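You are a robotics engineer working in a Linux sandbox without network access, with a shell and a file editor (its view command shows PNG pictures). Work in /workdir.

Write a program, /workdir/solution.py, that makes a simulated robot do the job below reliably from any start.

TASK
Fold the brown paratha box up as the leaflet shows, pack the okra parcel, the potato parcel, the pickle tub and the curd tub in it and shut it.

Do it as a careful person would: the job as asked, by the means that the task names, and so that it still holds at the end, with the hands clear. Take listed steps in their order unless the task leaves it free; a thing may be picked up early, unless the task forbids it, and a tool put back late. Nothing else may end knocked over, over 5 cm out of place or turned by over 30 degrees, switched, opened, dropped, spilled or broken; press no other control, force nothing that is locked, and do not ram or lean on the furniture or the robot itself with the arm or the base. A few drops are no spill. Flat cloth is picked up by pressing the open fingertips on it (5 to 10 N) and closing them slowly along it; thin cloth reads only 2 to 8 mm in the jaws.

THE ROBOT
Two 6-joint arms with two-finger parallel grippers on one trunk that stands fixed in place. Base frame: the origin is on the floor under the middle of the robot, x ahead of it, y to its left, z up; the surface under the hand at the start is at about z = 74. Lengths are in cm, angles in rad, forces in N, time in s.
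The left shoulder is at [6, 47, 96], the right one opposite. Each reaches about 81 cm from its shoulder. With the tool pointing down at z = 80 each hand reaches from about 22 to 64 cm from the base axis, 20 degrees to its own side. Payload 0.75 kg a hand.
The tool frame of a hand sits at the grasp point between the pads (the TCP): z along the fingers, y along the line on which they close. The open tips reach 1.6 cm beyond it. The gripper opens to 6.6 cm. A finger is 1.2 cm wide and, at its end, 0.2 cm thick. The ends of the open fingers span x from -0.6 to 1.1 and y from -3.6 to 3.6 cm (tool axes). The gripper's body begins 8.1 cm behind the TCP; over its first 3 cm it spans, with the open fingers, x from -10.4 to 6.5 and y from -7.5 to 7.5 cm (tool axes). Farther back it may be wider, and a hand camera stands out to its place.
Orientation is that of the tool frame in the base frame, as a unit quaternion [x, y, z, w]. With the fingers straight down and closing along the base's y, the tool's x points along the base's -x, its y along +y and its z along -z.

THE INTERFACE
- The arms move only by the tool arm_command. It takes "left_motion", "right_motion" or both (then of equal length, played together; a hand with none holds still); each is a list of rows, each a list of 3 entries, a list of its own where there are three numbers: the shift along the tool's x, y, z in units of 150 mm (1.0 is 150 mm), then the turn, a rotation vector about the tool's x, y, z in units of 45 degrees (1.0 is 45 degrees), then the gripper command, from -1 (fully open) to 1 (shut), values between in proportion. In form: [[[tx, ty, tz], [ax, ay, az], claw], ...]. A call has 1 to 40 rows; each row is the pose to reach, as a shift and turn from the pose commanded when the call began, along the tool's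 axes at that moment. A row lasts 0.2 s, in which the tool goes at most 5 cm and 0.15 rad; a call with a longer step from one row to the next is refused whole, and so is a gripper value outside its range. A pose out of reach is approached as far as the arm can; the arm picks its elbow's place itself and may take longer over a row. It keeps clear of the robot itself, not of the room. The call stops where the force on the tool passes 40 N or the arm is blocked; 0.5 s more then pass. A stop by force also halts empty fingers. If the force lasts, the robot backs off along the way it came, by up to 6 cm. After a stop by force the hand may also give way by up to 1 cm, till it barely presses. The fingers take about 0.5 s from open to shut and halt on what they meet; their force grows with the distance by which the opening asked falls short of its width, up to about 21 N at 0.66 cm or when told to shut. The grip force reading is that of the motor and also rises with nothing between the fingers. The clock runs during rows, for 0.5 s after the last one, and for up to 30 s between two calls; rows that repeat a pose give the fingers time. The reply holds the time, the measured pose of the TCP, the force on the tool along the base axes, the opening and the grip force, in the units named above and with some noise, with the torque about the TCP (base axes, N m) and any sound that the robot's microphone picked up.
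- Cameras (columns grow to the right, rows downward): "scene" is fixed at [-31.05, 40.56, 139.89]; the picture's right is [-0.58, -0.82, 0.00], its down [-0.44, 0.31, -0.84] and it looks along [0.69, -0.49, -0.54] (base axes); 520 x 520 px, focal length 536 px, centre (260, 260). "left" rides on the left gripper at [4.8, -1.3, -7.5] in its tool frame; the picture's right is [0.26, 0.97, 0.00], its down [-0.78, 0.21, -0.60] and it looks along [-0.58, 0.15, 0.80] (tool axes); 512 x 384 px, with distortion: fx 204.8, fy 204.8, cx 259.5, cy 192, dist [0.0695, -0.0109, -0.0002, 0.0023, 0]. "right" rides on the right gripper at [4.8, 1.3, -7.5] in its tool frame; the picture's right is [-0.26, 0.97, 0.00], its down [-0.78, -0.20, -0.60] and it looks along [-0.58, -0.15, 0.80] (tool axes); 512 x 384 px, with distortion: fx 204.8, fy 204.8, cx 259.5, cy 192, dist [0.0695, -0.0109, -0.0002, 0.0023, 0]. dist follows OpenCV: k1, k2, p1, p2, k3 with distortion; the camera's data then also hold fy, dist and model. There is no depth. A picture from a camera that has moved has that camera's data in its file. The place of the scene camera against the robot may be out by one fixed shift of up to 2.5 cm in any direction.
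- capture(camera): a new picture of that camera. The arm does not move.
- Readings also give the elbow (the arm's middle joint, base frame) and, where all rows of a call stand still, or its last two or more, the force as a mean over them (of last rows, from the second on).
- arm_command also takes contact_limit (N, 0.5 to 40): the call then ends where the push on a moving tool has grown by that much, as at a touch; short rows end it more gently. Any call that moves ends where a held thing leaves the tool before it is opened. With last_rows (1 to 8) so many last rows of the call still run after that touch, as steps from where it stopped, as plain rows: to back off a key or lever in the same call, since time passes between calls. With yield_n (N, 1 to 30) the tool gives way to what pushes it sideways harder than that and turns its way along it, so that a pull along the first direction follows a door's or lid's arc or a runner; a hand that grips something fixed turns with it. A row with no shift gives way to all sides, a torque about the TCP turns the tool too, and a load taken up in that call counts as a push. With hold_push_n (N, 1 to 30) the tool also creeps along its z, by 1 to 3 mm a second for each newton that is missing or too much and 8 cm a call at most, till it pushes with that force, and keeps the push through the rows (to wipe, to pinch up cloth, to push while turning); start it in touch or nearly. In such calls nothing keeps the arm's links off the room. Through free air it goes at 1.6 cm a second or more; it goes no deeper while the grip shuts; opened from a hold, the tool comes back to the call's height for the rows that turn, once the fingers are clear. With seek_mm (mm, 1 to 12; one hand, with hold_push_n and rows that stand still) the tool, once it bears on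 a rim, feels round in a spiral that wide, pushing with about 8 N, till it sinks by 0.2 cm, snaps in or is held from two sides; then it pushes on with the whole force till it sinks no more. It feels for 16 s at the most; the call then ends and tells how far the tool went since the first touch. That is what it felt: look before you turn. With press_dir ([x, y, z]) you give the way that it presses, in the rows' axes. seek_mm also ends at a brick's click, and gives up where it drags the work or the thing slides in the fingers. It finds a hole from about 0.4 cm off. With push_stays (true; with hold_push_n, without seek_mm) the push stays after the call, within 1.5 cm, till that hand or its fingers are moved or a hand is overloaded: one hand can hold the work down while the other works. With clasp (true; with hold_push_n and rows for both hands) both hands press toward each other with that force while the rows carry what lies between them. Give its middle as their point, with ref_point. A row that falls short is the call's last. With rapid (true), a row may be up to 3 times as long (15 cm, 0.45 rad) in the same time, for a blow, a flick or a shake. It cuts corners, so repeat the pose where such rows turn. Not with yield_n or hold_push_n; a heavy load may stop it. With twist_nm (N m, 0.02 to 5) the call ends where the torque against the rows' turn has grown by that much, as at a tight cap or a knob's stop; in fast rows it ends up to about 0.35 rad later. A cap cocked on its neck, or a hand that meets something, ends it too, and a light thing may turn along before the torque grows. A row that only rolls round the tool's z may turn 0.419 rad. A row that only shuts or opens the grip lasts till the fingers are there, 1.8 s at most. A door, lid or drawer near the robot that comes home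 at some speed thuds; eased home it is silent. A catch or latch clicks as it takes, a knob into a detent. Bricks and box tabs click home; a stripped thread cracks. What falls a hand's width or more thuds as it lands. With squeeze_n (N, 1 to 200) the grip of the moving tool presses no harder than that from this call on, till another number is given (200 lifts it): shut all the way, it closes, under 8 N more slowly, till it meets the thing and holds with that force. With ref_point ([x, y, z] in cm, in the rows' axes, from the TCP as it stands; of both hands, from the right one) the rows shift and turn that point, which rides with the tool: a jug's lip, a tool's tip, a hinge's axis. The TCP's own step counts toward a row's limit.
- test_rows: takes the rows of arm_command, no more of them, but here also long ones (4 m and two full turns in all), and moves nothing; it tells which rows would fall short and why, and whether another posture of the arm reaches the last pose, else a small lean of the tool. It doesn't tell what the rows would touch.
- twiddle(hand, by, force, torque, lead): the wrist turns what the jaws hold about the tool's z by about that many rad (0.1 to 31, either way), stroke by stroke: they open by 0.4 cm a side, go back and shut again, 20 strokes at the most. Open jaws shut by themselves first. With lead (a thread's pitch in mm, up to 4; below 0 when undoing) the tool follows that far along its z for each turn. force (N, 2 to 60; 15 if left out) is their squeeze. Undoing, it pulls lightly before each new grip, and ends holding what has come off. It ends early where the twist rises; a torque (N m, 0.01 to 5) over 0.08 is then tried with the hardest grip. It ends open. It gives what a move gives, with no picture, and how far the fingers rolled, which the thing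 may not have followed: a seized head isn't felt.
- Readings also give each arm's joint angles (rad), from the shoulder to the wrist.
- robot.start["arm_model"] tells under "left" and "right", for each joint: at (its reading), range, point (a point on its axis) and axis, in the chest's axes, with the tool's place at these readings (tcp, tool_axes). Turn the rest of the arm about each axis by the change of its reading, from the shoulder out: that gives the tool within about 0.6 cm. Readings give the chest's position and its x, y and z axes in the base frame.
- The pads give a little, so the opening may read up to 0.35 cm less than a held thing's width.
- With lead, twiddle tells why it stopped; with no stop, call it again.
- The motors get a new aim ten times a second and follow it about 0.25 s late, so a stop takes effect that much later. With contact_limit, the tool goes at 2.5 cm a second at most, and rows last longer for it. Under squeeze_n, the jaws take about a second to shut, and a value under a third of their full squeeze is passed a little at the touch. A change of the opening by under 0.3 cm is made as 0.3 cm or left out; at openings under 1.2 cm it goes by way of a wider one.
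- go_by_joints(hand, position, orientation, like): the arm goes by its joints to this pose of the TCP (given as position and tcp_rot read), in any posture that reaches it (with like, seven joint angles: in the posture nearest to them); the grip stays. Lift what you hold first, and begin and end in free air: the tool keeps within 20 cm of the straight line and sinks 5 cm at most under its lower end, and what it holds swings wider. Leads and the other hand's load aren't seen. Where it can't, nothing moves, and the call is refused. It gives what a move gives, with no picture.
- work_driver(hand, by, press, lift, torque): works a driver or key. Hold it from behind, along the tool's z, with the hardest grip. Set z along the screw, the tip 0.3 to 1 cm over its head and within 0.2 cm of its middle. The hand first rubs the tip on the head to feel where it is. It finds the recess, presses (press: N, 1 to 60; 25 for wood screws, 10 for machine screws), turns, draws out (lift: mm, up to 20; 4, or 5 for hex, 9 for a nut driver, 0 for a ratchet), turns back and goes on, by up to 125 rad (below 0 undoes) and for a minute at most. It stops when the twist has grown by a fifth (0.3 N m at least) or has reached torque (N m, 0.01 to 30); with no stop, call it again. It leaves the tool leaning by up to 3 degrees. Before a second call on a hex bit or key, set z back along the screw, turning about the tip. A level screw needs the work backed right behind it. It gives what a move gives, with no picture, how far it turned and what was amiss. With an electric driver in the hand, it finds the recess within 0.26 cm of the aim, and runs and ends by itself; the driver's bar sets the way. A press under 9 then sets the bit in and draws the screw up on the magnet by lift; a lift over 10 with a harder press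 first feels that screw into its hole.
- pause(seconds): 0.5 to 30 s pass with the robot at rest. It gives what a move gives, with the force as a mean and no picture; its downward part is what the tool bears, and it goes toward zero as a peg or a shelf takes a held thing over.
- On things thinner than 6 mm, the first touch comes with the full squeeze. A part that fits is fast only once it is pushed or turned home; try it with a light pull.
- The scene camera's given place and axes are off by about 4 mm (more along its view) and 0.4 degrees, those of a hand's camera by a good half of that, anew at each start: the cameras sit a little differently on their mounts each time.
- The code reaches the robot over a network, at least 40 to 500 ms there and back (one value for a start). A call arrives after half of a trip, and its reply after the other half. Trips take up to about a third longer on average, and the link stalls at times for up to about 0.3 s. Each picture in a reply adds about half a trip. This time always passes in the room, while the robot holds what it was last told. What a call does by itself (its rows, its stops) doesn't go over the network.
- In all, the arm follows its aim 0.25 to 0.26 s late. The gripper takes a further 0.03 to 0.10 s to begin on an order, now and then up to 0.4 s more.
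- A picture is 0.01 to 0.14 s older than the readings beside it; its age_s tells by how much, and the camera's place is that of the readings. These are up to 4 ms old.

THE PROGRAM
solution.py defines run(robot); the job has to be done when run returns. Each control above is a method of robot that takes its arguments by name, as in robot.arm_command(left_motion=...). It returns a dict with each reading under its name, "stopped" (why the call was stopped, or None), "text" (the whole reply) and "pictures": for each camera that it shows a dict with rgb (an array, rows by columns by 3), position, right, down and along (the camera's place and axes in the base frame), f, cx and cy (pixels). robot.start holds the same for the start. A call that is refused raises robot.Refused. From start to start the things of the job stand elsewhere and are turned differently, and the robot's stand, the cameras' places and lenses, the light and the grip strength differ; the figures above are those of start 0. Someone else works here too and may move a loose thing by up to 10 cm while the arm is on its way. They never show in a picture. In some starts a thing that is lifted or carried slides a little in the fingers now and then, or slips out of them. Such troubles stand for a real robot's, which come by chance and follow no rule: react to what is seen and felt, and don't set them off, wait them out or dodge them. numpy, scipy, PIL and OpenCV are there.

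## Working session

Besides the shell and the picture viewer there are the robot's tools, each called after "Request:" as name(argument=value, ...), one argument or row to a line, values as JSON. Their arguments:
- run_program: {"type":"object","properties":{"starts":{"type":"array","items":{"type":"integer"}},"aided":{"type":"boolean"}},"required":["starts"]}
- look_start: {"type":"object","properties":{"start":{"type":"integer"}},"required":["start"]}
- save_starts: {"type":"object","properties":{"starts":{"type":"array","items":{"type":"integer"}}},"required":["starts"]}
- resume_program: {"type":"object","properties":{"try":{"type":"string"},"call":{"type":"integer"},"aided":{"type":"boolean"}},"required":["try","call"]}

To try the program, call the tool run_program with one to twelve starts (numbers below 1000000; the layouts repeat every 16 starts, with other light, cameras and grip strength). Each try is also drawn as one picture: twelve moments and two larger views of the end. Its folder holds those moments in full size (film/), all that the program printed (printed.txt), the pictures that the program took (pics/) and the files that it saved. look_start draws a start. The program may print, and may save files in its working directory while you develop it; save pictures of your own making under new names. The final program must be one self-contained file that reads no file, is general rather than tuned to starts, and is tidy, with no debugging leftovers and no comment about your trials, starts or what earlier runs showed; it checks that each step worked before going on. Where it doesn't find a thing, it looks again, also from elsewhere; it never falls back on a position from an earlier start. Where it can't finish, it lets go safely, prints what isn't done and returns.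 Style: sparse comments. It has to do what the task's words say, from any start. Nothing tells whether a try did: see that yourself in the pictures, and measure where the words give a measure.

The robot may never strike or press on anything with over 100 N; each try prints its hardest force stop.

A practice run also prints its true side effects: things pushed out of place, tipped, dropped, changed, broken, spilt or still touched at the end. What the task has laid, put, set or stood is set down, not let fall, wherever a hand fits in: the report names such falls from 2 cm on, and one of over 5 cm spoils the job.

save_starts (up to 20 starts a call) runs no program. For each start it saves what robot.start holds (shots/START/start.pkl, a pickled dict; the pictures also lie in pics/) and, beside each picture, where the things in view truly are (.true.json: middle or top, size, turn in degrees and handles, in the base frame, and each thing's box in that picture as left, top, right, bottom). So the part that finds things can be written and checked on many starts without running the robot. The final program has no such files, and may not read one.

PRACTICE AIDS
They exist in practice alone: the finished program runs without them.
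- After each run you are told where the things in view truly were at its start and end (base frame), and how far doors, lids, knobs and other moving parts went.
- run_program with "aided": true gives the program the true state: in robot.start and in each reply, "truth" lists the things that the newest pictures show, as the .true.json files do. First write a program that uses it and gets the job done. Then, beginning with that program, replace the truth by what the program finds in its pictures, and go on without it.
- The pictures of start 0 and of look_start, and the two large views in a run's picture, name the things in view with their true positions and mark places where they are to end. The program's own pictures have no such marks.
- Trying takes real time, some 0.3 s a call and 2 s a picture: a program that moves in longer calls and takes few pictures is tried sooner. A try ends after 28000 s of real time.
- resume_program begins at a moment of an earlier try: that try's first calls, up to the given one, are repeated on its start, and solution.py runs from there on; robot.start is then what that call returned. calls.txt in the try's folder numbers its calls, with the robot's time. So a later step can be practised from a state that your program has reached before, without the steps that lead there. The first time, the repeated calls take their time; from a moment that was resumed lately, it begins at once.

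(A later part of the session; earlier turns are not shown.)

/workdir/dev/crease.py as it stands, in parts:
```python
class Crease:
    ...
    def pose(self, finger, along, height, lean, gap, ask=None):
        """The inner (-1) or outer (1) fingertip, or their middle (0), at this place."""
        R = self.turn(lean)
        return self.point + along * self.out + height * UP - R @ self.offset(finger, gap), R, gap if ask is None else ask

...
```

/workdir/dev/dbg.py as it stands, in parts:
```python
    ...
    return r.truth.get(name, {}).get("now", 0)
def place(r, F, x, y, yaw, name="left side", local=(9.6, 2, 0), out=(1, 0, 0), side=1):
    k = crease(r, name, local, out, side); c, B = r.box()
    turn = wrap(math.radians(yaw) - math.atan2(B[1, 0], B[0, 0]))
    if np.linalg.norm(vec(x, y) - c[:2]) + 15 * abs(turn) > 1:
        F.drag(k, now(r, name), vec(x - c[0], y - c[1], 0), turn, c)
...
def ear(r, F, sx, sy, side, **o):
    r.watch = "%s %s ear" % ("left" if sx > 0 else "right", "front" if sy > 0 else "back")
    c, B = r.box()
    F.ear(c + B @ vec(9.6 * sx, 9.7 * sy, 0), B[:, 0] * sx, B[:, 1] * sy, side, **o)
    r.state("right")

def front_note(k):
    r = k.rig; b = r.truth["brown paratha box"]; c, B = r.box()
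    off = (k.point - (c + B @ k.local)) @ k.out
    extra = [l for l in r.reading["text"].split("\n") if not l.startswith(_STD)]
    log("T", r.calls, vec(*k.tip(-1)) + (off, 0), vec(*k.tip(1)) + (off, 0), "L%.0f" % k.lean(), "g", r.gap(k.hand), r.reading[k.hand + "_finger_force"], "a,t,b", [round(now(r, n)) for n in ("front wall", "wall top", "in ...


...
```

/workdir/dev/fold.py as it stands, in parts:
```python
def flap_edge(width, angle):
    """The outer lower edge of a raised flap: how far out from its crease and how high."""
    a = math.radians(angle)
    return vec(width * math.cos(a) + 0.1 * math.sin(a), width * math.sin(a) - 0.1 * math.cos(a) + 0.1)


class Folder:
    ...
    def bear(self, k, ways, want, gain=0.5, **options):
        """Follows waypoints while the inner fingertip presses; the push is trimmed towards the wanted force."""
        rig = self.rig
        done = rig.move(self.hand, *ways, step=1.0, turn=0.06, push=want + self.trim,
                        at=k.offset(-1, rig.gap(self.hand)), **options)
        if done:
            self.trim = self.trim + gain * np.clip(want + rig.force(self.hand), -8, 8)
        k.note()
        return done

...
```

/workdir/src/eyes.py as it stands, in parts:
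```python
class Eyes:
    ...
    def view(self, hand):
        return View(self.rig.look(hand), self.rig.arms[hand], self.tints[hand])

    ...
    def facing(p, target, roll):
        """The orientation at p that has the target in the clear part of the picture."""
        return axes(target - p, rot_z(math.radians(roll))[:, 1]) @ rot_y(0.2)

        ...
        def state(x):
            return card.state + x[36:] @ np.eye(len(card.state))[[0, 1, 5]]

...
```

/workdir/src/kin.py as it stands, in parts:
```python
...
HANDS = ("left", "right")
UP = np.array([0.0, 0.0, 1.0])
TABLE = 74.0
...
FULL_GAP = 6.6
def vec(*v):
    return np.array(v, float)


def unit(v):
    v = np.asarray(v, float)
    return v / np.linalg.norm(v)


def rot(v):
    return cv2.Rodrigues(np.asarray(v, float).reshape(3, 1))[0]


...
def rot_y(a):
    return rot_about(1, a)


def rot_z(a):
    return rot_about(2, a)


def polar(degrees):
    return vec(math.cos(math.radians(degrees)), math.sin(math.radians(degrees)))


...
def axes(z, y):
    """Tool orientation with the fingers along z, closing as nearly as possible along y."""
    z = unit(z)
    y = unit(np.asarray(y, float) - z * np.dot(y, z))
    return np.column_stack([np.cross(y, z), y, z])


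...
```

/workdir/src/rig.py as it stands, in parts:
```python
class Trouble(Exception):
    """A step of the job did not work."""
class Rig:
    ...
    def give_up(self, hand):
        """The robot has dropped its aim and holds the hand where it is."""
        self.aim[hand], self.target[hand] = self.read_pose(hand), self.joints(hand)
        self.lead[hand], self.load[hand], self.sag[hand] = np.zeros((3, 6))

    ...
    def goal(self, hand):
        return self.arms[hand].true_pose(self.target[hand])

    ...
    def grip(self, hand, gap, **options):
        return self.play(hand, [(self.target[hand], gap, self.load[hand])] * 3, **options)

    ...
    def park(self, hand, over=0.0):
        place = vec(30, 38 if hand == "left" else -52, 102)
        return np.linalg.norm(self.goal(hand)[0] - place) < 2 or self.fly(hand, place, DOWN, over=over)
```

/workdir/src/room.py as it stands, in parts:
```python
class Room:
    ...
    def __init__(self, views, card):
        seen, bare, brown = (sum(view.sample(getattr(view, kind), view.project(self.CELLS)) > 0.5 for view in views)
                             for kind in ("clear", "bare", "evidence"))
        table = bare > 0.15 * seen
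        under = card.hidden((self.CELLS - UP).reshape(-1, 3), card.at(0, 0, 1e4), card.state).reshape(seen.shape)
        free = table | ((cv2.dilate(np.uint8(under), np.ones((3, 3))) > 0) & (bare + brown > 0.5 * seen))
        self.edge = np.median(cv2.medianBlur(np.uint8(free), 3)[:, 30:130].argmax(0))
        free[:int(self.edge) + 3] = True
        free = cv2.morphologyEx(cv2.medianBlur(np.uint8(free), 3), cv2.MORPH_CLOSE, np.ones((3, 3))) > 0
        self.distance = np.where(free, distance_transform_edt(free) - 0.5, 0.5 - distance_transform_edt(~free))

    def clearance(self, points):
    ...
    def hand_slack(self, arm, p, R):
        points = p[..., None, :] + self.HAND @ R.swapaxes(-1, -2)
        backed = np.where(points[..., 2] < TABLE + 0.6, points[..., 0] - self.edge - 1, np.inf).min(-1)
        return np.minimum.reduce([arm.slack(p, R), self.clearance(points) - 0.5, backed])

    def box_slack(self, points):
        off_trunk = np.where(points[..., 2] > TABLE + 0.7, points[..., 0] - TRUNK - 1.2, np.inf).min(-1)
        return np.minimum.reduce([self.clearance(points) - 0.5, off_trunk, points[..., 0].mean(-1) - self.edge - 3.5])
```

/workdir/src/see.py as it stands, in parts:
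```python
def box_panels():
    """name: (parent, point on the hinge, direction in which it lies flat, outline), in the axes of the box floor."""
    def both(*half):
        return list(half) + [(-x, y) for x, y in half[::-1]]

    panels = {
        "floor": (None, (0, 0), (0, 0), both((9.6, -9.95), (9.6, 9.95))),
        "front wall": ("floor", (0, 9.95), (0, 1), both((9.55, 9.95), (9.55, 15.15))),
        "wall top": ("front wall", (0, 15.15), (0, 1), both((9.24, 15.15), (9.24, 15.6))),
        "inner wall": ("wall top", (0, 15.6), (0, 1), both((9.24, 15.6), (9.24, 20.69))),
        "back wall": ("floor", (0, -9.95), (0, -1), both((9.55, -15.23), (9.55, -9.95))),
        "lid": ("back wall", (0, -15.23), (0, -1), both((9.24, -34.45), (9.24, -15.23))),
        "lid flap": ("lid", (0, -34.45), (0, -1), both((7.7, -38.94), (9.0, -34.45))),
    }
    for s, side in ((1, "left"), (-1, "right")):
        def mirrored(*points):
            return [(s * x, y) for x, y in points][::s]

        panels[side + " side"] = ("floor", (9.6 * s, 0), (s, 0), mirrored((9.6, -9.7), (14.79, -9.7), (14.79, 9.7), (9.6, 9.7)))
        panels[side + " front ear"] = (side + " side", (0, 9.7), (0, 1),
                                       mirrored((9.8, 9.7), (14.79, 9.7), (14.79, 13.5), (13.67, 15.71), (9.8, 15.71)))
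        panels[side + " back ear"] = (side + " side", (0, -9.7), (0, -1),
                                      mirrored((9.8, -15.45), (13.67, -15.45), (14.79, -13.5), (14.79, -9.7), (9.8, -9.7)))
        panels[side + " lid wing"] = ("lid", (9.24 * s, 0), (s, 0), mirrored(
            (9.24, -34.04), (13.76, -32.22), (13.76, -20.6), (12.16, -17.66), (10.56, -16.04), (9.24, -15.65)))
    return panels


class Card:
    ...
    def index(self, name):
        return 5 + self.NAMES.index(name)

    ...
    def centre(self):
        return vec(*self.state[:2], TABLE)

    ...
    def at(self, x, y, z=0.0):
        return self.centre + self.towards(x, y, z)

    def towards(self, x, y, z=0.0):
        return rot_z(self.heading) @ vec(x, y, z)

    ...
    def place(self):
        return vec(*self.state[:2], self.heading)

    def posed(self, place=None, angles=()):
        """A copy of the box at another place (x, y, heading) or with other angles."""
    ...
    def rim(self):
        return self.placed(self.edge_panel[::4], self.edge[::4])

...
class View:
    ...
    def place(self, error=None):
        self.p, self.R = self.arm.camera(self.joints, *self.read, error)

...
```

View /workdir/v/m.png

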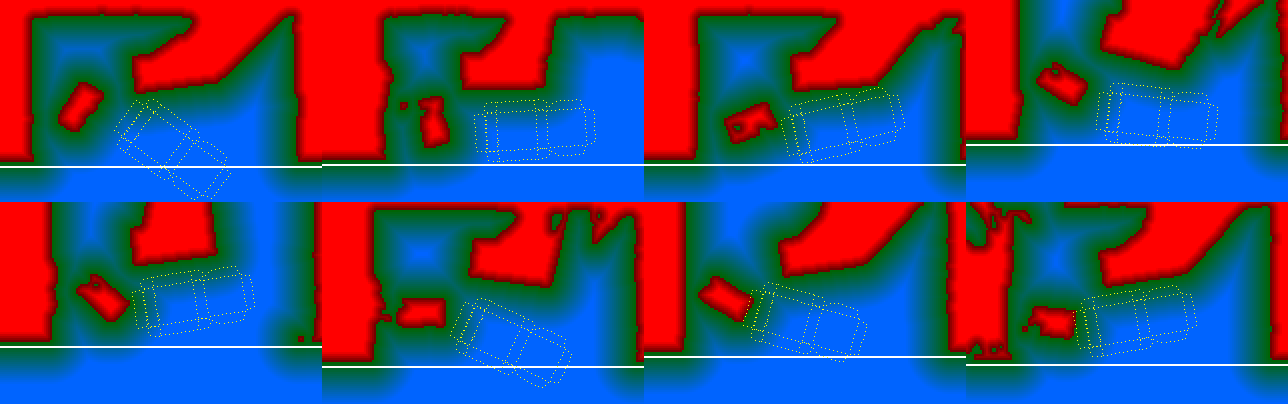

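```bash
cd /workdir/src
python3 - <<'EOF'
s=open('room.py').read()
s=s.replace("table = bare > 0.15 * seen","table = bare > 0.3 * seen")
s=s.replace("""        free = cv2.morphologyEx(cv2.medianBlur(np.uint8(free), 3), cv2.MORPH_CLOSE, np.ones((3, 3))) > 0
""","""        free = cv2.morphologyEx(cv2.medianBlur(np.uint8(free), 3), cv2.MORPH_CLOSE, np.ones((3, 3)))
        free = cv2.morphologyEx(free, cv2.MORPH_OPEN, np.ones((5, 5))) > 0
""")
open('room.py','w').write(s)
EOF
cat > shop.py <<'EOF'


class Balked(Exception):
    """A hand was stopped on its way."""


class Crease:
    """Hand poses at a crease of the box; `out` points along the flat flap. One fingertip is inside, one outside."""

    def __init__(self, card, point, out, side, skew=0):
        self.point, self.out, self.side, self.skew = card.at(*point), card.towards(*out), side, skew

    def offset(self, finger, gap):
        return vec(0.4 - np.clip(self.skew / 20, -0.5, 0.5), -finger * self.side * gap / 2, 1.55)

    def pose(self, finger, along, height, lean, gap, ask=None):
        """The inner (-1) or outer (1) fingertip, or their middle (0), at this place."""
        upright = axes(-UP, -self.side * self.out) @ rot_y(math.radians(self.skew))
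        R = rot(np.cross(self.out, UP) * math.radians(lean)) @ upright
        return self.point + along * self.out + height * UP - R @ self.offset(finger, gap), R, gap if ask is None else ask

    def between(self, outer, inner, less=0.0):
        span = np.subtract(outer, inner)
        gap = np.linalg.norm(span)
        return self.pose(1, *outer, math.degrees(math.atan2(span[1], span[0])), gap, max(0.01, gap - less))


class Work:
    """A step on the box, with the hand poses and box shapes that it needs. The first pose is the one to look from."""

    hand, tries = "right", 4
    options, shapes, unsure = [(0,)], [{}], {}

    def __init__(self, shop):
        self.shop, self.rig, self.card = shop, shop.rig, shop.card
        self.handicap = dict.fromkeys(self.options, 0.0)
        self.trim = np.zeros(3)

    def cost(self, option):
        return self.handicap[option] + abs(option[0]) / 25

    def liking(self, places):
        return 0.0

    def go(self, *ways, hand=None, **options):
        if not self.rig.go(hand or self.hand, *ways, **options):
            raise Balked

    def move(self, *ways, hand=None, **options):
        if not self.rig.move(hand or self.hand, *ways, **options):
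            raise Balked

    def tip(self, k, finger):
        p, R = self.rig.pose(self.hand)
        d = p + R @ k.offset(finger, self.rig.gap(self.hand)) - k.point
        return d @ k.out, d[2]

    def bear(self, k, ways, want, gain=0.0, **options):
        """Follows waypoints while the inner fingertip presses; the push is trimmed towards the wanted force."""
        rig = self.rig
        done = rig.move(self.hand, *ways, step=1.0, turn=0.06, push=want + self.trim, at=k.offset(-1, rig.gap(self.hand)), **options)
        if done:
            self.trim = self.trim + gain * np.clip(want + rig.force(self.hand), -8, 8)
        return done


class Drag(Work):
    """Takes a raised side by its faces and slides the box."""

    options = list(itertools.product((0, 15, -15), (0, 5, -5), (1, -1)))

    def cost(self, option):
        raised = self.card["left side" if option[2] > 0 else "right side"] > 55
        return super().cost(option) + abs(option[1]) / 10 + (option[2] < 0) / 2 if raised else np.inf

    def poses(self, card, skew, along, sign):
        k = Crease(card, (9.6 * sign, along), (sign, 0), sign, skew)
        return [("right", *k.pose(0, 0, height, 0, 5)[:2]) for height in (13, 1.5)]

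    def do(self, place, skew, along, sign):
        rig, card, name = self.rig, self.card, "left side" if sign > 0 else "right side"
        k = Crease(card, (9.6 * sign, along), (sign, 0), sign, skew)
        middle = 2.6 * math.cos(math.radians(card[name]))
        self.go(k.pose(0, middle, 7.5, 0, 5), k.pose(0, middle, 1.5, 0, 5), squeeze_n=200)
        self.move(k.pose(0, 0, 1.5, 0, 0.3, 0), step=0.4)
        rig.grip(self.hand, 0)
        ways = [self.poses(card.posed(between), skew, along, sign)[1][1:] for between in np.linspace(card.place, place, 5)[1:]]
        self.shop.unsure[name] = (50, 100)
        self.go(*ways, step=2.0, turn=0.06)
        card.state[[0, 1, 5]] = place
        rig.grip(self.hand, 5)
        self.move((ways[-1][0] + 7 * UP, ways[-1][1]))


class Shop:
    """Brings the box to where a step can be done, looks at it, and has the step done until it shows."""

    PLACES = np.mgrid[24:53:1.0, -44:-3:1.5, -0.7:0.71:0.07].reshape(3, -1).T

    def __init__(self, rig, eyes, room):
        self.rig, self.eyes, self.card, self.room = rig, eyes, eyes.card, room
        self.unsure, self.seen_from = {}, None

    @property
    def over(self):
        """A height at which the hands pass over the box."""
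        return max(self.card.rim()[:, 2].max() + 5.5, TABLE + 11)

    def slack(self, work, option, places):
        """By about how many cm a step is feasible with the box at each of these places."""
        card = self.card.posed(np.zeros(3))
        turn, shift = rot_z(places[:, 2]), places * (1, 1, 0)
        slack = np.full(len(places), 2.0)
        for hand, p, R in work.poses(card, *option):
            live = slack > -2
            slack[live] = np.minimum(slack[live], self.room.hand_slack(self.rig.arms[hand], turn[live] @ p + shift[live], turn[live] @ R))
        return slack

    def room_for(self, shapes, places):
        rims = np.vstack([self.card.posed(np.zeros(3), shape).rim()[::2] for shape in shapes])
        return self.room.box_slack(rims @ rot_z(places[:, 2]).swapaxes(1, 2) + (places * (1, 1, 0))[:, None])

    def rate(self, work, places):
        """The best option for each place, with its slack and its merit."""
        slack = np.array([self.slack(work, option, places) for option in work.options])
        merit = np.minimum(slack, 0.7 + 0.4 * (slack - 0.7)) + 3 * np.minimum(slack - 0.2, 0)
        merit -= np.array([work.cost(option) for option in work.options])[:, None]
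        best, each = merit.argmax(0), np.arange(len(places))
        return best, slack[best, each], merit[best, each]

    def plan(self, work):
        """Where to slide the box for a step and how to hold it for that; None if it is best left where it is."""
        here, drag = self.card.place[None], Drag(self)
        (_, (slack,), (merit,)), room = self.rate(work, here), self.room_for(work.shapes, here)[0]
        if min(slack, room + 0.5) > 0 and merit + work.liking(here) > -1.2:
            return None
        start = np.array([self.slack(drag, option, here)[0] - 10 * np.isinf(drag.cost(option)) for option in drag.options])
        if start.max() < -1:
            return None
        drag.options = [option for option, slack in zip(drag.options, start) if slack >= min(start.max(), 0.3)]
        rooms = self.room_for([{}] + work.shapes, self.PLACES)
        places, rooms = self.PLACES[rooms > -1], rooms[rooms > -1]
        _, _, merits = self.rate(work, places)
        holds, _, holding = self.rate(drag, places)
        merits += work.liking(places) + 3 * np.minimum(rooms - 0.5, 0) + 0.3 * np.minimum(rooms, 2.5) + np.minimum(holding, 0)
        merits -= np.linalg.norm((places - here) * (1, 1, 20), axis=1) / 40
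        least = min(self.room_for([{}], here)[0], 0) - 0.3
        for k in np.argsort(-merits)[:1500]:
            if merits[k] < merit + work.liking(here) + 3 * min(room, 0) + 0.5:
                break
            way = np.linspace(here[0], places[k], 9)[1:-1]
            if self.room_for([{}], way).min() > least and self.slack(drag, drag.options[holds[k]], way).min() > min(start.max(), 0) - 0.3:
                return places[k], drag.options[holds[k]]
        return None

    def vantage(self, hand, target, wish):
        """The pose nearest to a wished place from which a hand's camera faces the target."""
        ps = wish + np.mgrid[-12:13:3, -12:13:3, 0:1].reshape(3, -1).T
        options = [(p, self.eyes.facing(p, target, roll), roll) for p in ps for roll in range(-90, 91, 30)]
        p, R, roll = (np.array(column) for column in zip(*options))
        slack = np.minimum(self.room.hand_slack(self.rig.arms[hand], p, R), 10 * (-0.55 - R[:, 2, 2]))
        best = (20 * np.minimum(slack - 1, 0) - np.linalg.norm(p - wish, axis=1) - np.abs(roll) / 20).argmax()
        return p[best], R[best]

    def fly(self, hand, p, R, gap=FULL_GAP):
        if not self.rig.fly(hand, p, R, gap, self.over):
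            raise Balked

    def track(self, hand):
        return self.card.track(self.eyes.view(hand), self.unsure)

    def watch(self, hand):
        """Updates the box from a hand's camera; looks from elsewhere if it is not plainly where it was thought to be."""
        card, was = self.card, self.card.state.copy()
        share = self.track(hand)
        if share < 0.55 or np.abs((card.state - was)[[0, 1, 5]] * (1, 1, 8)).max() > 2.5:
            p, R = self.rig.goal(hand)
            sign = 1 if hand == "left" else -1
            for aside in ((-6, 10 * sign), (4, 14 * sign), (-8, 0), None):
                if share < 0.55:
                    card.state = was.copy()
                if aside is None:
                    raise Trouble("the box was lost from sight")
                wish = vec(*(card.centre[:2] + aside), max(self.over + 4, TABLE + 24))
                self.fly(hand, *self.vantage(hand, card.at(0, -3), wish))
                share = self.track(hand)
                if share >= 0.55:
                    break
        self.unsure, self.seen_from = {}, self.rig.goal(hand)[0]

    def hover(self, hand, p, R):
        """Looks at the box from this pose, unless the hand has just done so."""
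        for _ in range(2):
            if self.seen_from is None or np.linalg.norm(self.seen_from - p) > 3.5:
                self.fly(hand, p, R)
                self.watch(hand)
                if np.linalg.norm(self.seen_from - p) < 3.5:
                    return

    def approach(self, work):
        for attempt in range(4):
            plan = self.plan(work) if attempt < 3 else None
            if plan:
                drag = Drag(self)
                self.rig.park("left", self.over)
                self.hover(*drag.poses(self.card, *plan[1])[0])
                self.seen_from = None
                drag.do(plan[0], *plan[1])
            option = work.options[self.rate(work, self.card.place[None])[0][0]]
            before = self.slack(work, option, self.card.place[None])[0]
            if before < -1.5:
                continue
            pose = work.poses(self.card, *option)[0]
            self.rig.park(HANDS[pose[0] == "left"], self.over)
            self.hover(*pose)
            if self.slack(work, option, self.card.place[None])[0] > min(before, 0.3) - 0.6:
                return option
        raise Trouble("there is no place for the box at which the hands reach to " + work.title)

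    def withdraw(self):
        """Lets go and lifts both hands off the box."""
        for hand in HANDS:
            p, R = self.rig.pose(hand)
            if p[2] < self.over - 1:
                self.rig.give_up(hand)
                self.rig.grip(hand, min(self.rig.gap(hand) + 1.2, FULL_GAP), squeeze_n=200)
                back = p - 4 * R[:, 2]
                self.rig.move(hand, (back, R), (vec(*back[:2], max(self.over, back[2])), R), step=2)

    def carry_out(self, work):
        for _ in range(work.tries):
            try:
                option = self.approach(work)
                self.seen_from = None
                self.unsure.update(work.unsure)
                work.do(*option)
                self.hover(*work.poses(self.card, *option)[0])
                if work.done():
                    return
                work.handicap[option] += work.setback()
            except Balked:
                self.seen_from = None
                self.withdraw()
        raise Trouble("could not " + work.title)
EOF
python3 - <<'EOF'
s=open('/workdir/src/shop.py').read()
s=s.replace("""    def liking(self, places):
        return 0.0
""","""    def liking(self, places):
        return 0.0

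    def setback(self):
        return 0.3
""")
open('/workdir/src/shop.py','w').write(s)
EOF
cat > works.py <<'EOF'


def flap_edge(width, angle):
    """The outer lower edge of a raised flap: how far out from its crease and how high."""
    a = math.radians(angle)
    return vec(width * math.cos(a) + 0.1 * math.sin(a), width * math.sin(a) - 0.1 * math.cos(a) + 0.1)


class Fold(Work):
    """Overbends a flap in strokes: one fingertip holds the card down, the other finger moves the flap."""

    LEAN, tries = 48, 10

    def __init__(self, shop, name, middle, out, side, width, peak, enough, spots):
        self.name, self.middle, self.out, self.side = name, middle, out, side
        self.width, self.peak, self.enough, self.spots = width, peak, enough, spots
        self.title, self.unsure, self.shapes = "fold the " + name, {name: (0, 111)}, [{name: 20}, {name: 90}]
        self.options = list(itertools.product((0, 10, -10, 20, -20), spots))
        self.reached = self.began = 0
        super().__init__(shop)

    def cost(self, option):
        return super().cost(option) + 0.15 * self.spots.index(option[1])

    def crease(self, card, skew, spot):
        return Crease(card, np.add(self.middle, spot * np.abs(self.out[::-1])), self.out, self.side, skew)

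    def poses(self, card, *option):
        k = self.crease(card, *option)
        poses = [k.pose(0, 1, 14, 0, FULL_GAP), k.pose(1, flap_edge(self.width, self.rest())[0] + 0.3, 0.2, 0, FULL_GAP)]
        poses += [k.pose(-1, -inside, 0.2, lean, gap) for inside, lean, gap in ((1, 14, 6), (3, 24, 6), (1, 36, 5), (3, 48, 5), (4, 48, 1))]
        return [(self.hand, p, R) for p, R, _ in poses]

    def rest(self):
        return max(self.card[self.name], 0)

    def load(self):
        """How far what the flap carries stands out beyond its edge, and how high."""
        return 0.0, 0.0

    def done(self):
        return self.rest() > self.enough and (self.reached > self.peak - 9 or self.began > self.enough)

    def setback(self):
        return 0.3 * (self.rest() < self.began + 5)

    def do(self, *option):
        k, self.began = self.crease(self.card, *option), self.rest()
        rest = self.began if self.began > 3 else 0
        inside, depth = self.take(k, rest)
        self.reached = self.bend(k, rest, inside, depth)
        springs_to = max(rest, 0.61 * (self.reached - 16))
        along, fingers = self.tip(k, -1)[0], self.rig.pose(self.hand)[1][:, 2]
        lean = math.degrees(math.atan2(fingers @ k.out, -fingers[2]))
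        self.move(k.pose(-1, along, 0.3, lean, self.rig.gap(self.hand)), k.pose(-1, along, 0.5, lean, FULL_GAP), step=0.35, squeeze_n=200)
        self.move(k.pose(-1, along, 1.0, max(0, min(lean, springs_to - 80)), FULL_GAP),
                  k.pose(-1, along + 0.3, 8 + 0.6 * self.load()[1], 0, FULL_GAP))
        self.card[self.name] = springs_to

    def take(self, k, rest):
        """Sets the fingers astride the flap; tells how far inside the one stands and how deep the other has the edge."""
        rig, hand = self.rig, self.hand
        (out, depth), (overhang, rim) = flap_edge(self.width, rest), self.load()
        end = flap_edge(self.width, self.peak)
        gap = min(FULL_GAP, out + max(3.2, 0.5 - end[0] - end[1] * math.tan(math.radians(self.LEAN))))
        lean = -2.2 if depth < 0.9 else 0
        if depth + rim < 1.5:
            self.go(k.pose(1, out + 0.3, depth + 2.5, lean, gap), k.pose(1, out + 0.3, 0.45, lean, gap), within=0.08, squeeze_n=200)
            inside = gap - out - 0.3
        else:
            far = max(out, 0.1) + overhang
            self.go(k.pose(1, far + 0.9, depth + rim + 2.5, lean, gap), k.pose(1, far + 0.9, 0.8, lean, gap), squeeze_n=200)
            self.go(k.pose(1, far - 0.2, 0.6, lean, gap), step=0.45)
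            k.point = k.point + (self.tip(k, 1)[0] - far - 0.05) * k.out
            inside = rig.gap(hand) - far
        self.trim = np.zeros(3)
        for force in (4, 12):
            self.bear(k, [k.pose(-1, -inside, 0.17, lean, rig.gap(hand), gap)] * 2, -force * UP)
        if lean < 0:
            lowest = self.tip(k, 1)[1]
            while lean < 1.5 and self.tip(k, 1)[1] < lowest + 0.012:
                lowest, lean = min(lowest, self.tip(k, 1)[1]), lean + 0.25
                self.bear(k, [k.pose(-1, -inside, 0.17, lean, rig.gap(hand), gap)], -16 * UP)
        if depth < 1.5:
            self.bear(k, [k.pose(-1, -inside, 0.17, lean, inside + out, inside + out - 0.6)] * 3, -18 * UP, squeeze_n=9)
            k.point = k.point + (self.tip(k, 1)[0] - out + 0.05) * k.out
        if self.tip(k, -1)[1] > 0.9:
            raise Balked
        return -self.tip(k, -1)[0], depth - self.tip(k, 1)[1]

    def bend(self, k, rest, inside, depth):
        """Leans the hand inwards and closes it as the flap goes over; tells the angle reached."""
        gentle = inside < 2.0
        steps = []
        for angle in np.arange(rest + 3, (min(self.peak, 40 + 25 * inside) if gentle else self.peak) + 1, 3.0):
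            reach = flap_edge(self.width, angle) + (inside, -0.17)
            span, slope = np.linalg.norm(reach), math.degrees(math.atan2(reach[1], reach[0]))
            lean = max(slope - math.degrees(math.asin(min(1, depth / span))), angle - 80, 0)
            if lean > self.LEAN and angle - self.LEAN < 42:
                break
            lean = min(lean, self.LEAN)
            gap = span * math.cos(math.radians(slope - lean))
            if angle > 90 + lean:
                gap = (inside * math.sin(math.radians(angle)) + 0.17) / math.sin(math.radians(angle - lean))
            steps.append((angle, k.pose(-1, -inside, 0.17, lean, gap, max(0.01, gap - (0.8 if gentle else 0.35)))))
        reached = rest
        for i in range(0, len(steps), 4):
            angles, ways = zip(*steps[i:i + 4])
            if not self.bear(k, ways, -26 * UP - 4 * k.out, 0.5, squeeze_n=10 if rest < 3 else 12 if gentle else 200):
                break
            reached = angles[-1]
        return reached


class FrontWall(Fold):
    """Raises the front wall, with its inner wall already bent, far enough for a finger to get under it."""

    def __init__(self, shop):
        super().__init__(shop, "front wall", (0, 9.95), (0, 1), -1, 5.72, 92, 38, (-2, 0, 2))
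        self.unsure = {"front wall": (0, 90), "inner wall": (40, 110)}
        self.shapes = [{}]

    def load(self):
        return max(0, 5.1 * math.cos(math.radians(self.rest() + self.card["wall top"] + self.card["inner wall"] + 2))), 5.1

    def done(self):
        return self.rest() > self.enough


class Ear(Work):
    """Turns an ear in: one fingertip stands inside the corner, the other sweeps round it."""

    ANCHOR, PEAK = vec(-2.3, -2.6), 135
    options = [(0, 1), (0, -1)]

    def __init__(self, shop, sx, sy):
        self.signs = vec(sx, sy)
        self.name = "%s %s ear" % ("left" if sx > 0 else "right", "front" if sy > 0 else "back")
        self.title, self.unsure = "turn in the " + self.name, {self.name: (0, 111)}
        super().__init__(shop)

    def cost(self, option):
        return super().cost(option) + 0.5 * (option[1] < 0)

    def pose(self, card, way, anchor, finger, height):
        span = np.subtract(finger, anchor)
        k = Crease(card, self.signs * np.add(anchor, (9.6, 9.7)), self.signs * unit(span), -way * self.signs[1])
        return k, k.pose(-1, 0, height, 4, min(FULL_GAP, np.linalg.norm(span)))

    def sweep(self, angle):
        clear = 0.85 - 0.75 * min(1, angle / 110)
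        return (3.0 + 0.6 * angle / self.PEAK) * polar(angle + 90) + clear * polar(angle)

    def poses(self, card, _, way):
        stations = [((2.7, 1.8), 14), ((2.7, 1.8), 0.2)] + [(self.sweep(angle), 0.2) for angle in (0, 70, self.PEAK)]
        return [(self.hand, *self.pose(card, way, self.ANCHOR, *station)[1][:2]) for station in stations]

    def done(self):
        return self.card[self.name] > 55

    def do(self, _, way):
        def pose(finger, height, anchor=self.ANCHOR):
            return self.pose(self.card, way, anchor, finger, height)

        self.go(*(pose((2.7, 1.8), height, (-1.9, -2.9))[1] for height in (7, 1.0)), squeeze_n=200)
        k, down = pose((1.6, 2.7), 0.17)
        self.trim = np.zeros(3)
        self.bear(k, [pose((1.6, 2.7), 0.6)[1], down], -4 * UP)
        self.bear(k, [down] * 2, -14 * UP)
        steps = [pose(self.sweep(angle), 0.17) for angle in range(0, self.PEAK + 1, 15)]
        for i in range(0, len(steps), 2):
            self.bear(steps[i][0], [step[1] for step in steps[i:i + 2]], -18 * UP, 0.5)
        k, eased = pose((-1.2, 3.5), 0.17)
        self.bear(k, [eased], -6 * UP)
        self.card[self.name] = 72
        self.move(pose((-1.2, 3.5), 1)[1], pose((-1.2, 3.5), 8)[1])


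class Roll(Work):
    """The right hand holds the floor down; the left raises the front wall, rolls the inner wall over and pinches
    both together. Then the right presses on their top till the tabs click."""

    hand, title = "left", "roll the front wall over and latch it"
    options = list(itertools.product((-25, -15, -33), (12, 0, 22)))
    unsure = {"front wall": (20, 99), "wall top": (0, 99), "inner wall": (40, 111)}
    clicks = 0

    def cost(self, option):
        return self.handicap[option] + abs(option[0] + 25) / 12 + abs(option[1] - 12) / 25

    @staticmethod
    def creases(card, skew, hold_skew):
        return Crease(card, (-1.5, 9.95), (0, 1), -1, skew), Crease(card, (1.5, -7.5), (1, 0), -1, hold_skew), Crease(card, (7, 9.6), (1, 0), -1)

    @staticmethod
    def under(angle, clear=0.0):
        """The place of a fingertip that bears the front wall at this angle."""
        off = 0.1 + clear + 1.1 * max(0, math.tan(math.radians(55 - angle)))
        return 4.6 * polar(angle) + off * polar(angle - 90) + (0, 0.1)

    @staticmethod
    def rolling(k, angle):
        """One finger behind the front wall, the other tip on the inner wall as it points down by this angle."""
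        s = np.clip(angle / 60, 0, 1)
        inner = vec(0.3 - 0.75 * s, 5.75 - 0.45 * s) - 4 * polar(angle) + 0.1 * polar(angle + 90)
        lean, along = math.radians(np.interp(angle, (-15, 40, 70, 90), (33, 22, 10, 4))), 0.4 - 0.3 * s
        return k.between(vec(along, inner[1] - (along - inner[0]) * math.tan(lean)) , inner, 0.2)

    def poses(self, card, *option):
        k, hold, top = self.creases(card, *option)
        left = [k.pose(1, *self.under(angle, 0.7), -35, FULL_GAP) for angle in (45, 86)] + [self.rolling(k, angle) for angle in (-15, 40, 90)]
        right = [hold.pose(0, 0, height, 0, 3) for height in (15, 0.2)] + [top.pose(0, 0, height, -30, 0) for height in (9, 5.5)]
        return [("right", p, R) for p, R, _ in right] + [("left", p, R) for p, R, _ in left]

    def done(self):
        return self.clicks > 0 and self.card["front wall"] > 80

    def follow(self, k, ways, **options):
        self.move(*[(p + self.trim, R, gap) for p, R, gap in ways], step=0.5, **options)
        self.trim = self.trim + 0.6 * np.clip((ways[-1][0] - self.rig.pose(self.hand)[0]) @ k.out, -0.4, 0.4) * k.out

    def do(self, *option):
        rig, card, shop = self.rig, self.card, self.shop
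        _, hold, _ = self.creases(card, *option)
        self.go(hold.pose(0, 0, 8, 0, 3), hold.pose(0, 0, 1, 0, 3), hand="right")
        for force in (5, 20):
            self.move(*[hold.pose(0, 0, 0.2, 0, 3)] * 2, hand="right", push=-force * UP, at=hold.offset(0, 3))
        shop.fly("left", *shop.vantage("left", card.at(0, 8), card.at(-5, 23, 21)))
        if shop.track("left") < 0.5:
            raise Balked
        k, _, top = self.creases(card, *option)
        first = self.under(card["front wall"], 0.7)
        shop.fly("left", *k.pose(1, *(first + 7 * polar(55)), -35, FULL_GAP))
        self.go(k.pose(1, *first, -35, FULL_GAP), step=2, squeeze_n=200)
        self.trim = np.zeros(3)
        for angles in (np.linspace(min(card["front wall"], 70), 70, 4), (75, 80), (83,), (85,), (86,)):
            self.follow(k, [k.pose(1, *self.under(angle), -35, FULL_GAP) for angle in angles])
        self.follow(k, [k.pose(1, *self.under(86), -35, 4.5)] * 2)
        for angles in np.split(np.arange(-15, 91, 5), (1, 2, 3, 4, 5, 7, 9, 12, 15, 18, 21)):
            self.follow(k, [self.rolling(k, angle) for angle in angles], push=-3 * UP)
            if rig.force("left")[2] > 24:
                raise Balked
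        self.move(*[k.pose(1, 0.1, 1.0, -1, 0.65, 0)] * 3, squeeze_n=7)
        self.latch(top)
        rig.grip("left", 3, squeeze_n=200)
        self.move(k.pose(0, -0.2, 9, -10, 3))
        rig.park("left", shop.over)
        for name in self.unsure if self.clicks else ():
            card[name] = 90

    def latch(self, top):
        p, R = self.rig.goal("right")
        self.move((p + 9 * UP, R), hand="right")
        self.go(top.pose(0, 0, 9, -30, 0), top.pose(0, 0, 6.4, -30, 0), hand="right", within=0.08)
        self.clicks = 0
        for force in (3, 12, 20, 27, 33, 38, 38, 45, 45):
            heard = self.rig.sounds
            pressed = self.rig.move("right", *[top.pose(0, 0, 5.5, -30, 0)] * 2, push=-force * UP)
            self.clicks += self.rig.sounds[len(heard):].count("click")
            if self.clicks > 1 or not pressed:
                break
        self.move(top.pose(0, 0, 9, -30, 0), hand="right")
EOF
grep -rh "heard" ../runs/049_start1/log.txt | head -3 | cut -c1-300; grep -rh "heard" ../runs/*/log.txt | sed 's/.*heard/heard/' | cut -c1-60 | sort | uniq -c; cat ../runs/049_start1/log.txt | sed -e 's/  */ /g' | cut -c1-170 | head -24
```

```text
401 t592.5 r 2 at [ 37.76 -13.22  80.85] err [-0.26 -0.19  0.  ] [0.9 0.9 0.5] F [-2.1 -1.9  0.8] gap 0.0 0.1 heard: click, click stopped in row 2 (right hand): the force on the tool passed its limit at 40 N (the readings are from after the stop); the commanded pose is now the measured one | [28.9, 
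T 401 [-0.47  0.87] [0.14 0.86] L-1 g 0.61 5.6 a,t,b [90, 88, 92] ears [90, 90, 89, 89] [ 1 -4  0] off 0.1 171.0  heard: click, click stopped in row 2 (right hand): the force on the tool passed its limit at 40 N (the readings are from after the stop); the commanded pose is now the measured one
      2 heard: click, click stopped in row 2 (right hand): the force
resume keys ["right joints allow a turn about the tool's z of", 'stops so far', 'truth'] []
resumed at 399
400 STATE [28.9, -20.9, 74.1] 171.0 0 {'left back ear': 75.2, 'right back ear': 78.0, 'left side': 88.4, 'right side': 88.4, 'inner wall': 119.5, 'front wall': 90.3, 'wal
T right tip [6.95 9.48 5.51] [ 3.4 2.2 30.6] [90.3, 60.4, 119.5]
T 400 [-0.5 0.86] [0.08 0.86] L-1 g 0.58 8.4 a,t,b [90, 60, 120] ears [90, 90, 88, 88] [0 0 0] off 0.0 171.0 
401 t592.5 r 2 at [ 37.76 -13.22 80.85] err [-0.26 -0.19 0. ] [0.9 0.9 0.5] F [-2.1 -1.9 0.8] gap 0.0 0.1 heard: click, click stopped in row 2 (right hand): the force on 
T right tip [6.73 9.48 5.52] [-2.1 -1.9 0.8] [89.5, 88.2, 92.3]
T 401 [-0.47 0.87] [0.14 0.86] L-1 g 0.61 5.6 a,t,b [90, 88, 92] ears [90, 90, 89, 89] [ 1 -4 0] off 0.1 171.0 heard: click, click stopped in row 2 (right hand): the forc
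402 t593.8 l 3 at [ 28.97 -11.09 76.65] err [-0.23 -0.03 -0.14] [ 0.4 -0.3 -0.4] F [ 0.5 -3.9 0. ] gap 0.54 32.8 | [28.9, -21.0, 74.1] 171.0 0 fw=90 iw=92 lbe=75 ls=89 rb
T right tip [6.76 9.49 5.52] [-2.5 -2.9 0.5] [89.5, 88.2, 92.4]
T 402 [-0.43 0.87] [0.11 0.86] L-1 g 0.54 32.8 a,t,b [90, 88, 92] ears [90, 90, 89, 89] [ 0 -4 0] off 0.1 171.0 
403 t595.2 l 3 at [ 28.94 -11.08 76.62] err [-0.26 -0.03 -0.17] [ 0.4 -0.2 -0.4] F [ 0.2 -2.8 -0.4] gap 1.34 0.0 | [28.9, -21.0, 74.1] 171.0 0 fw=90 iw=93 lbe=75 ls=89 rb
T right tip [6.77 9.5 5.51] [-2.2 -1.8 1.3] [89.5, 86.6, 92.6]
T 403 [-0.83 0.84] [0.51 0.83] L-1 g 1.34 0.0 a,t,b [90, 87, 93] ears [90, 90, 89, 89] [ 0 -3 0] off 0.1 171.0 
404 t596.7 l 3 at [ 28.92 -11.06 76.62] err [-0.28 -0.01 -0.17] [ 0.5 -0.1 -0.4] F [-1.2 4.7 0.4] gap 0.54 32.4 | [28.9, -21.0, 74.1] 171.0 0 fw=90 iw=94 lbe=75 ls=89 rbe
T right tip [6.83 9.5 5.51] [-1.8 -2. 1. ] [89.7, 86.7, 93.8]
T 404 [-0.42 0.84] [0.12 0.84] L-1 g 0.54 32.4 a,t,b [90, 87, 94] ears [90, 90, 89, 89] [-1 5 0] off 0.1 171.0 
405 t598.2 r 2 at [ 37.92 -13.17 80.66] err [-0.1 -0.14 -0.19] [ 0.6 0.9 -0.2] F [-1.1 -0.6 3.9] gap 0.0 0.0 stopped in row 2 (right hand): the force on the tool passed i
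T right tip [6.9 9.46 5.33] [-1.1 -0.6 3.9] [89.9, 87.2, 93.4]
T 405 [-0.47 0.82] [0.07 0.82] L-1 g 0.54 32.7 a,t,b [90, 87, 93] ears [90, 90, 89, 89] [-2 5 1] off 0.0 171.0 stopped in row 2 (right hand): the force on the tool passed
406 t599.5 l 3 at [ 28.94 -11.02 76.6 ] err [-0.27 0.03 -0.19] [ 0.6 0. -0.4] F [ 1.1 -3.7 0.7] gap 0.54 32.7 | [28.9, -20.9, 74.1] 171.0 0 fw=90 iw=93 lbe=75 ls=89 rbe=7
T right tip [6.9 9.46 5.35] [-3.8 -1.8 1.4] [89.5, 87.1, 93.4]
T 406 [-0.47 0.82] [0.07 0.82] L-1 g 0.54 32.7 a,t,b [90, 87, 93] ears [90, 90, 89, 89] [ 1 -4 1] off 0.0 171.0 
407 t601.0 l 3 at [ 28.89 -10.97 76.43] err [-0.31 0.09 -0.36] [ 0.7 0.2 -0.4] F [ 2. -6.3 -0.4] gap 1.34 0.0 | [28.9, -20.9, 74.1] 171.0 0 fw=90 iw=93 lbe=75 ls=89 rbe=7
```

```bash
cd /workdir; cat dev/lidnote.py; for r in 060 061 062; do echo == $r; grep -E "^T" runs/${r}_start1/log.txt | grep -v carry | sed -e 's/  */ /g' | cut -c1-170 | tail -22; done
```

```text
def lid_note(k, look=True):
    r = k.rig
    extra = [l for l in r.reading["text"].split("\n") if not l.startswith(_STD)]
    if look: r.look("scene")
    b = r.truth["brown paratha box"]; c, B = r.box()
    d = B.T @ (r.truth["lid"]["pivot"] - c)
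    log("T", r.calls, vec(*k.tip(-1)), vec(*k.tip(1)), "L%.0f" % k.lean(), "g", r.gap(k.hand), "w,l,f", [round(math.degrees(math.atan2(d[2] - .1, -9.95 - d[1])))] + [round(now(r, n)) for n in ("lid", "lid flap")], "wings,ears", [round(now(r, n)) for n in ("left lid wing", "right lid wing", "left back ear", "right back ear")], r.force(k.hand).round().astype(int), b["centre"][:2], b["yaw"], b["tilt"] or "", *extra)
== 060
T curd tub [-3.8 5.8 1.6] -178.0 0
T width 4.38
T width 4.48
T okra parcel [ 0. -5.8 1.4] 90.0 0
T width 4.38
T width 4.38
T potato parcel [-0.1 -0. 1.4] 90.0 0
T packed at 762
T 769 [-12.62 13.06] [-12.62 13.06] L-34 g 0.0 w,l,f [14, -12, 64] wings,ears [88, 92, 89, 89] [-3 -2 0] [30.8, -27.8] 180.0 
T 771 [-18.1 16.85] [-12.7 13.18] L-34 g 6.53 w,l,f [14, -12, 64] wings,ears [88, 92, 89, 89] [ 1 1 -2] [30.8, -27.8] 180.0 
T 774 [-20.15 9.57] [-13.68 10.45] L8 g 6.53 w,l,f [14, -12, 64] wings,ears [88, 92, 89, 89] [0 0 2] [30.8, -27.8] 180.0 
T 776 [-19.36 8.98] [-13.62 10.42] L14 g 5.92 w,l,f [14, -12, 64] wings,ears [88, 92, 89, 89] [-3 -3 0] [30.8, -27.8] 180.0 
T 778 [-18.62 8.78] [-13.55 10.47] L18 g 5.34 w,l,f [14, -12, 64] wings,ears [88, 92, 89, 89] [-2 -4 0] [30.8, -27.8] 180.0 
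T 780 [-17.78 8.69] [-13.5 10.46] L22 g 4.64 w,l,f [14, -12, 64] wings,ears [88, 92, 89, 89] [-2 -4 0] [30.8, -27.8] 180.0 
T 782 [-18.04 7.19] [-13.91 9.31] L27 g 4.64 w,l,f [14, -12, 64] wings,ears [88, 92, 89, 89] [-3 -4 0] [30.8, -27.8] 180.0 
T 784 [-18.17 5.54] [-14.24 8.02] L32 g 4.64 w,l,f [14, -12, 64] wings,ears [88, 92, 89, 89] [-2 -4 1] [30.8, -27.8] 180.0 
T 786 [-18.81 4.84] [-14.19 7.46] L30 g 5.31 w,l,f [14, -12, 64] wings,ears [88, 92, 89, 89] [2 4 0] [30.8, -27.7] 180.0 
T 788 [-19.8 8.16] [-14.23 7.37] L-8 g 5.63 w,l,f [13, -12, 64] wings,ears [88, 92, 89, 89] [ 3 3 -1] [30.8, -27.7] 180.0 
T 790 [-17.95 5.48] [-14.91 5.49] L0 g 3.04 w,l,f [13, -12, 64] wings,ears [88, 92, 89, 89] [-2 -2 0] [30.8, -27.7] 180.0 
T 792 [-17.78 5.02] [-14.74 5.06] L1 g 3.04 w,l,f [13, -12, 64] wings,ears [88, 92, 89, 89] [0 0 1] [30.8, -27.7] 180.0 
T 794 [-17.87 15.19] [-14.83 15.21] L0 g 3.04 w,l,f [13, -12, 64] wings,ears [88, 92, 89, 89] [ 1 0 -3] [30.8, -27.7] 180.0 
T 796 [-17.87 15.19] [-14.83 15.21] L0 g 3.04 w,l,f [13, -12, 64] wings,ears [88, 92, 89, 89] [ 1 0 -3] [30.8, -27.7] 180.0 
== 061
T width 4.38
T width 4.38
T okra parcel [ 0. -5.9 1.4] 90.0 0
T width 4.38
T width 4.38
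T potato parcel [-0.1 -0. 1.4] 90.0 0
T packed at 762
T 767 [20.93 1.41] [20.93 1.41] L-50 g 0.0 w,l,f [20, -2, 70] wings,ears [88, 92, 89, 89] [ 2 -2 -3] [31.0, -27.9] 180.0 
T 769 [-12.31 12.95] [-12.31 12.95] L-34 g 0.0 w,l,f [91, 51, 65] wings,ears [88, 92, 90, 90] [-4 -4 1] [31.2, -25.1] 179.0 
T 771 [-17.8 16.59] [-12.34 12.95] L-34 g 6.56 w,l,f [91, 53, 65] wings,ears [88, 92, 90, 90] [ 0 0 -3] [31.2, -25.1] 179.0 
T 774 [-20.21 9.67] [-13.71 10.57] L8 g 6.56 w,l,f [91, 76, 65] wings,ears [88, 92, 90, 90] [0 1 2] [31.2, -25.1] 179.0 
T 776 [-19.51 9.15] [-13.66 10.57] L14 g 6.02 w,l,f [91, 77, 65] wings,ears [88, 92, 90, 90] [-3 -3 0] [31.2, -25.1] 179.0 
T 778 [-18.71 8.93] [-13.66 10.6 ] L18 g 5.31 w,l,f [89, 78, 65] wings,ears [88, 92, 90, 90] [-2 -3 1] [31.2, -25.1] 179.0 
T 780 [-17.9 8.81] [-13.62 10.53] L22 g 4.61 w,l,f [89, 78, 65] wings,ears [88, 92, 90, 90] [-2 -4 1] [31.2, -25.1] 179.0 
T 782 [-18.03 7.25] [-13.91 9.33] L27 g 4.61 w,l,f [91, 83, 65] wings,ears [88, 92, 90, 90] [-3 -5 1] [31.2, -25.1] 179.0 
T 784 [-18.14 5.85] [-14.28 8.25] L32 g 4.54 w,l,f [91, 88, 30] wings,ears [88, 92, 90, 90] [-3 -5 5] [31.2, -25.1] 179.0 
T 786 [-18.61 5.57] [-14.06 8.14] L29 g 5.22 w,l,f [91, 89, 6] wings,ears [88, 92, 90, 90] [0 0 8] [31.3, -24.7] 179.0 
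T 788 [-19.74 8.19] [-14.26 7.44] L-8 g 5.54 w,l,f [88, 82, 29] wings,ears [88, 92, 90, 90] [ 3 3 -2] [31.3, -24.5] 179.0 
T 790 [-17.87 5.7 ] [-14.86 5.69] L-0 g 3.01 w,l,f [91, 88, 19] wings,ears [88, 92, 90, 90] [-2 -5 5] [31.3, -24.5] 179.0 
T 792 [-17.87 5.54] [-14.86 5.55] L0 g 3.01 w,l,f [91, 89, 7] wings,ears [88, 92, 90, 90] [-2 -2 11] [31.3, -24.5] 179.0 
T 794 [-17.88 15.32] [-14.87 15.33] L0 g 3.01 w,l,f [85, 65, 28] wings,ears [88, 92, 90, 89] [ 1 0 -3] [31.3, -24.5] 179.0 
T 796 [-17.88 15.32] [-14.87 15.33] L0 g 3.01 w,l,f [85, 65, 28] wings,ears [88, 92, 90, 89] [ 1 0 -3] [31.3, -24.5] 179.0 
== 062
T 770 [-9.5 12.95] [-9.5 12.95] L-34 g 0.0 w,l,f [91, 51, 65] wings,ears [88, 92, 90, 89] [-3 -1 1] [31.2, -25.1] 179.0 taken
T 772 [-17.75 16.63] [-12.37 12.99] L-34 g 6.5 w,l,f [91, 58, 65] wings,ears [88, 92, 90, 89] [ 0 0 -4] [31.2, -25.1] 179.0 
T 780 [-20.12 9.74] [-13.65 10.33] L5 g 6.5 w,l,f [91, 70, 68] wings,ears [88, 92, 90, 89] [ 0 0 -1] [31.2, -25.1] 179.0 
T 782 [-19.93 9.29] [-13.54 10.47] L11 g 6.5 w,l,f [88, 71, 74] wings,ears [88, 92, 90, 89] [-2 -3 0] [31.2, -25.1] 179.0 
T 784 [-19.23 8.9 ] [-13.66 10.45] L16 g 5.79 w,l,f [86, 74, 84] wings,ears [88, 92, 90, 89] [-3 -3 0] [31.2, -25.1] 179.0 
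T 786 [-18.54 8.75] [-13.72 10.46] L20 g 5.12 w,l,f [86, 74, 97] wings,ears [88, 92, 90, 89] [-2 -3 2] [31.2, -25.1] 179.0 
T 788 [-18.12 8.77] [-13.71 10.5 ] L21 g 4.74 w,l,f [86, 74, 106] wings,ears [88, 92, 90, 89] [-1 -2 1] [31.2, -25.1] 179.0 
T 790 [-18.3 7.17] [-14.06 9.29] L27 g 4.74 w,l,f [87, 79, 107] wings,ears [88, 91, 90, 89] [-2 -3 2] [31.2, -25.2] 179.0 
T 792 [-18.39 5.56] [-14.36 8.05] L32 g 4.74 w,l,f [87, 83, 108] wings,ears [88, 91, 90, 89] [-2 -3 1] [31.2, -25.2] 179.0 
T 794 [-18.95 5.06] [-14.35 7.66] L29 g 5.28 w,l,f [87, 84, 97] wings,ears [88, 91, 90, 89] [2 4 3] [31.2, -25.2] 179.0 
T 796 [-19.72 8.01] [-14.18 7.24] L-8 g 5.6 w,l,f [87, 85, 92] wings,ears [88, 91, 90, 89] [ 3 4 -1] [31.2, -25.1] 179.0 
T 798 [-17.84 5.48] [-14.86 5.5 ] L0 g 2.98 w,l,f [88, 92, 88] wings,ears [88, 91, 90, 89] [-3 -4 1] [31.2, -25.1] 179.0 
T 800 [-17.76 4.98] [-14.78 5.03] L1 g 2.98 w,l,f [88, 93, 86] wings,ears [88, 91, 90, 89] [0 0 3] [31.2, -25.1] 179.0 
T 802 [-17.79 15.16] [-14.81 15.2 ] L1 g 2.98 w,l,f [88, 93, 86] wings,ears [88, 91, 90, 89] [ 1 1 -3] [31.2, -25.1] 179.0 
T 804 [-17.79 15.16] [-14.81 15.2 ] L1 g 2.98 w,l,f [88, 93, 86] wings,ears [88, 91, 90, 89] [ 1 1 -3] [31.2, -25.1] 179.0 
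```

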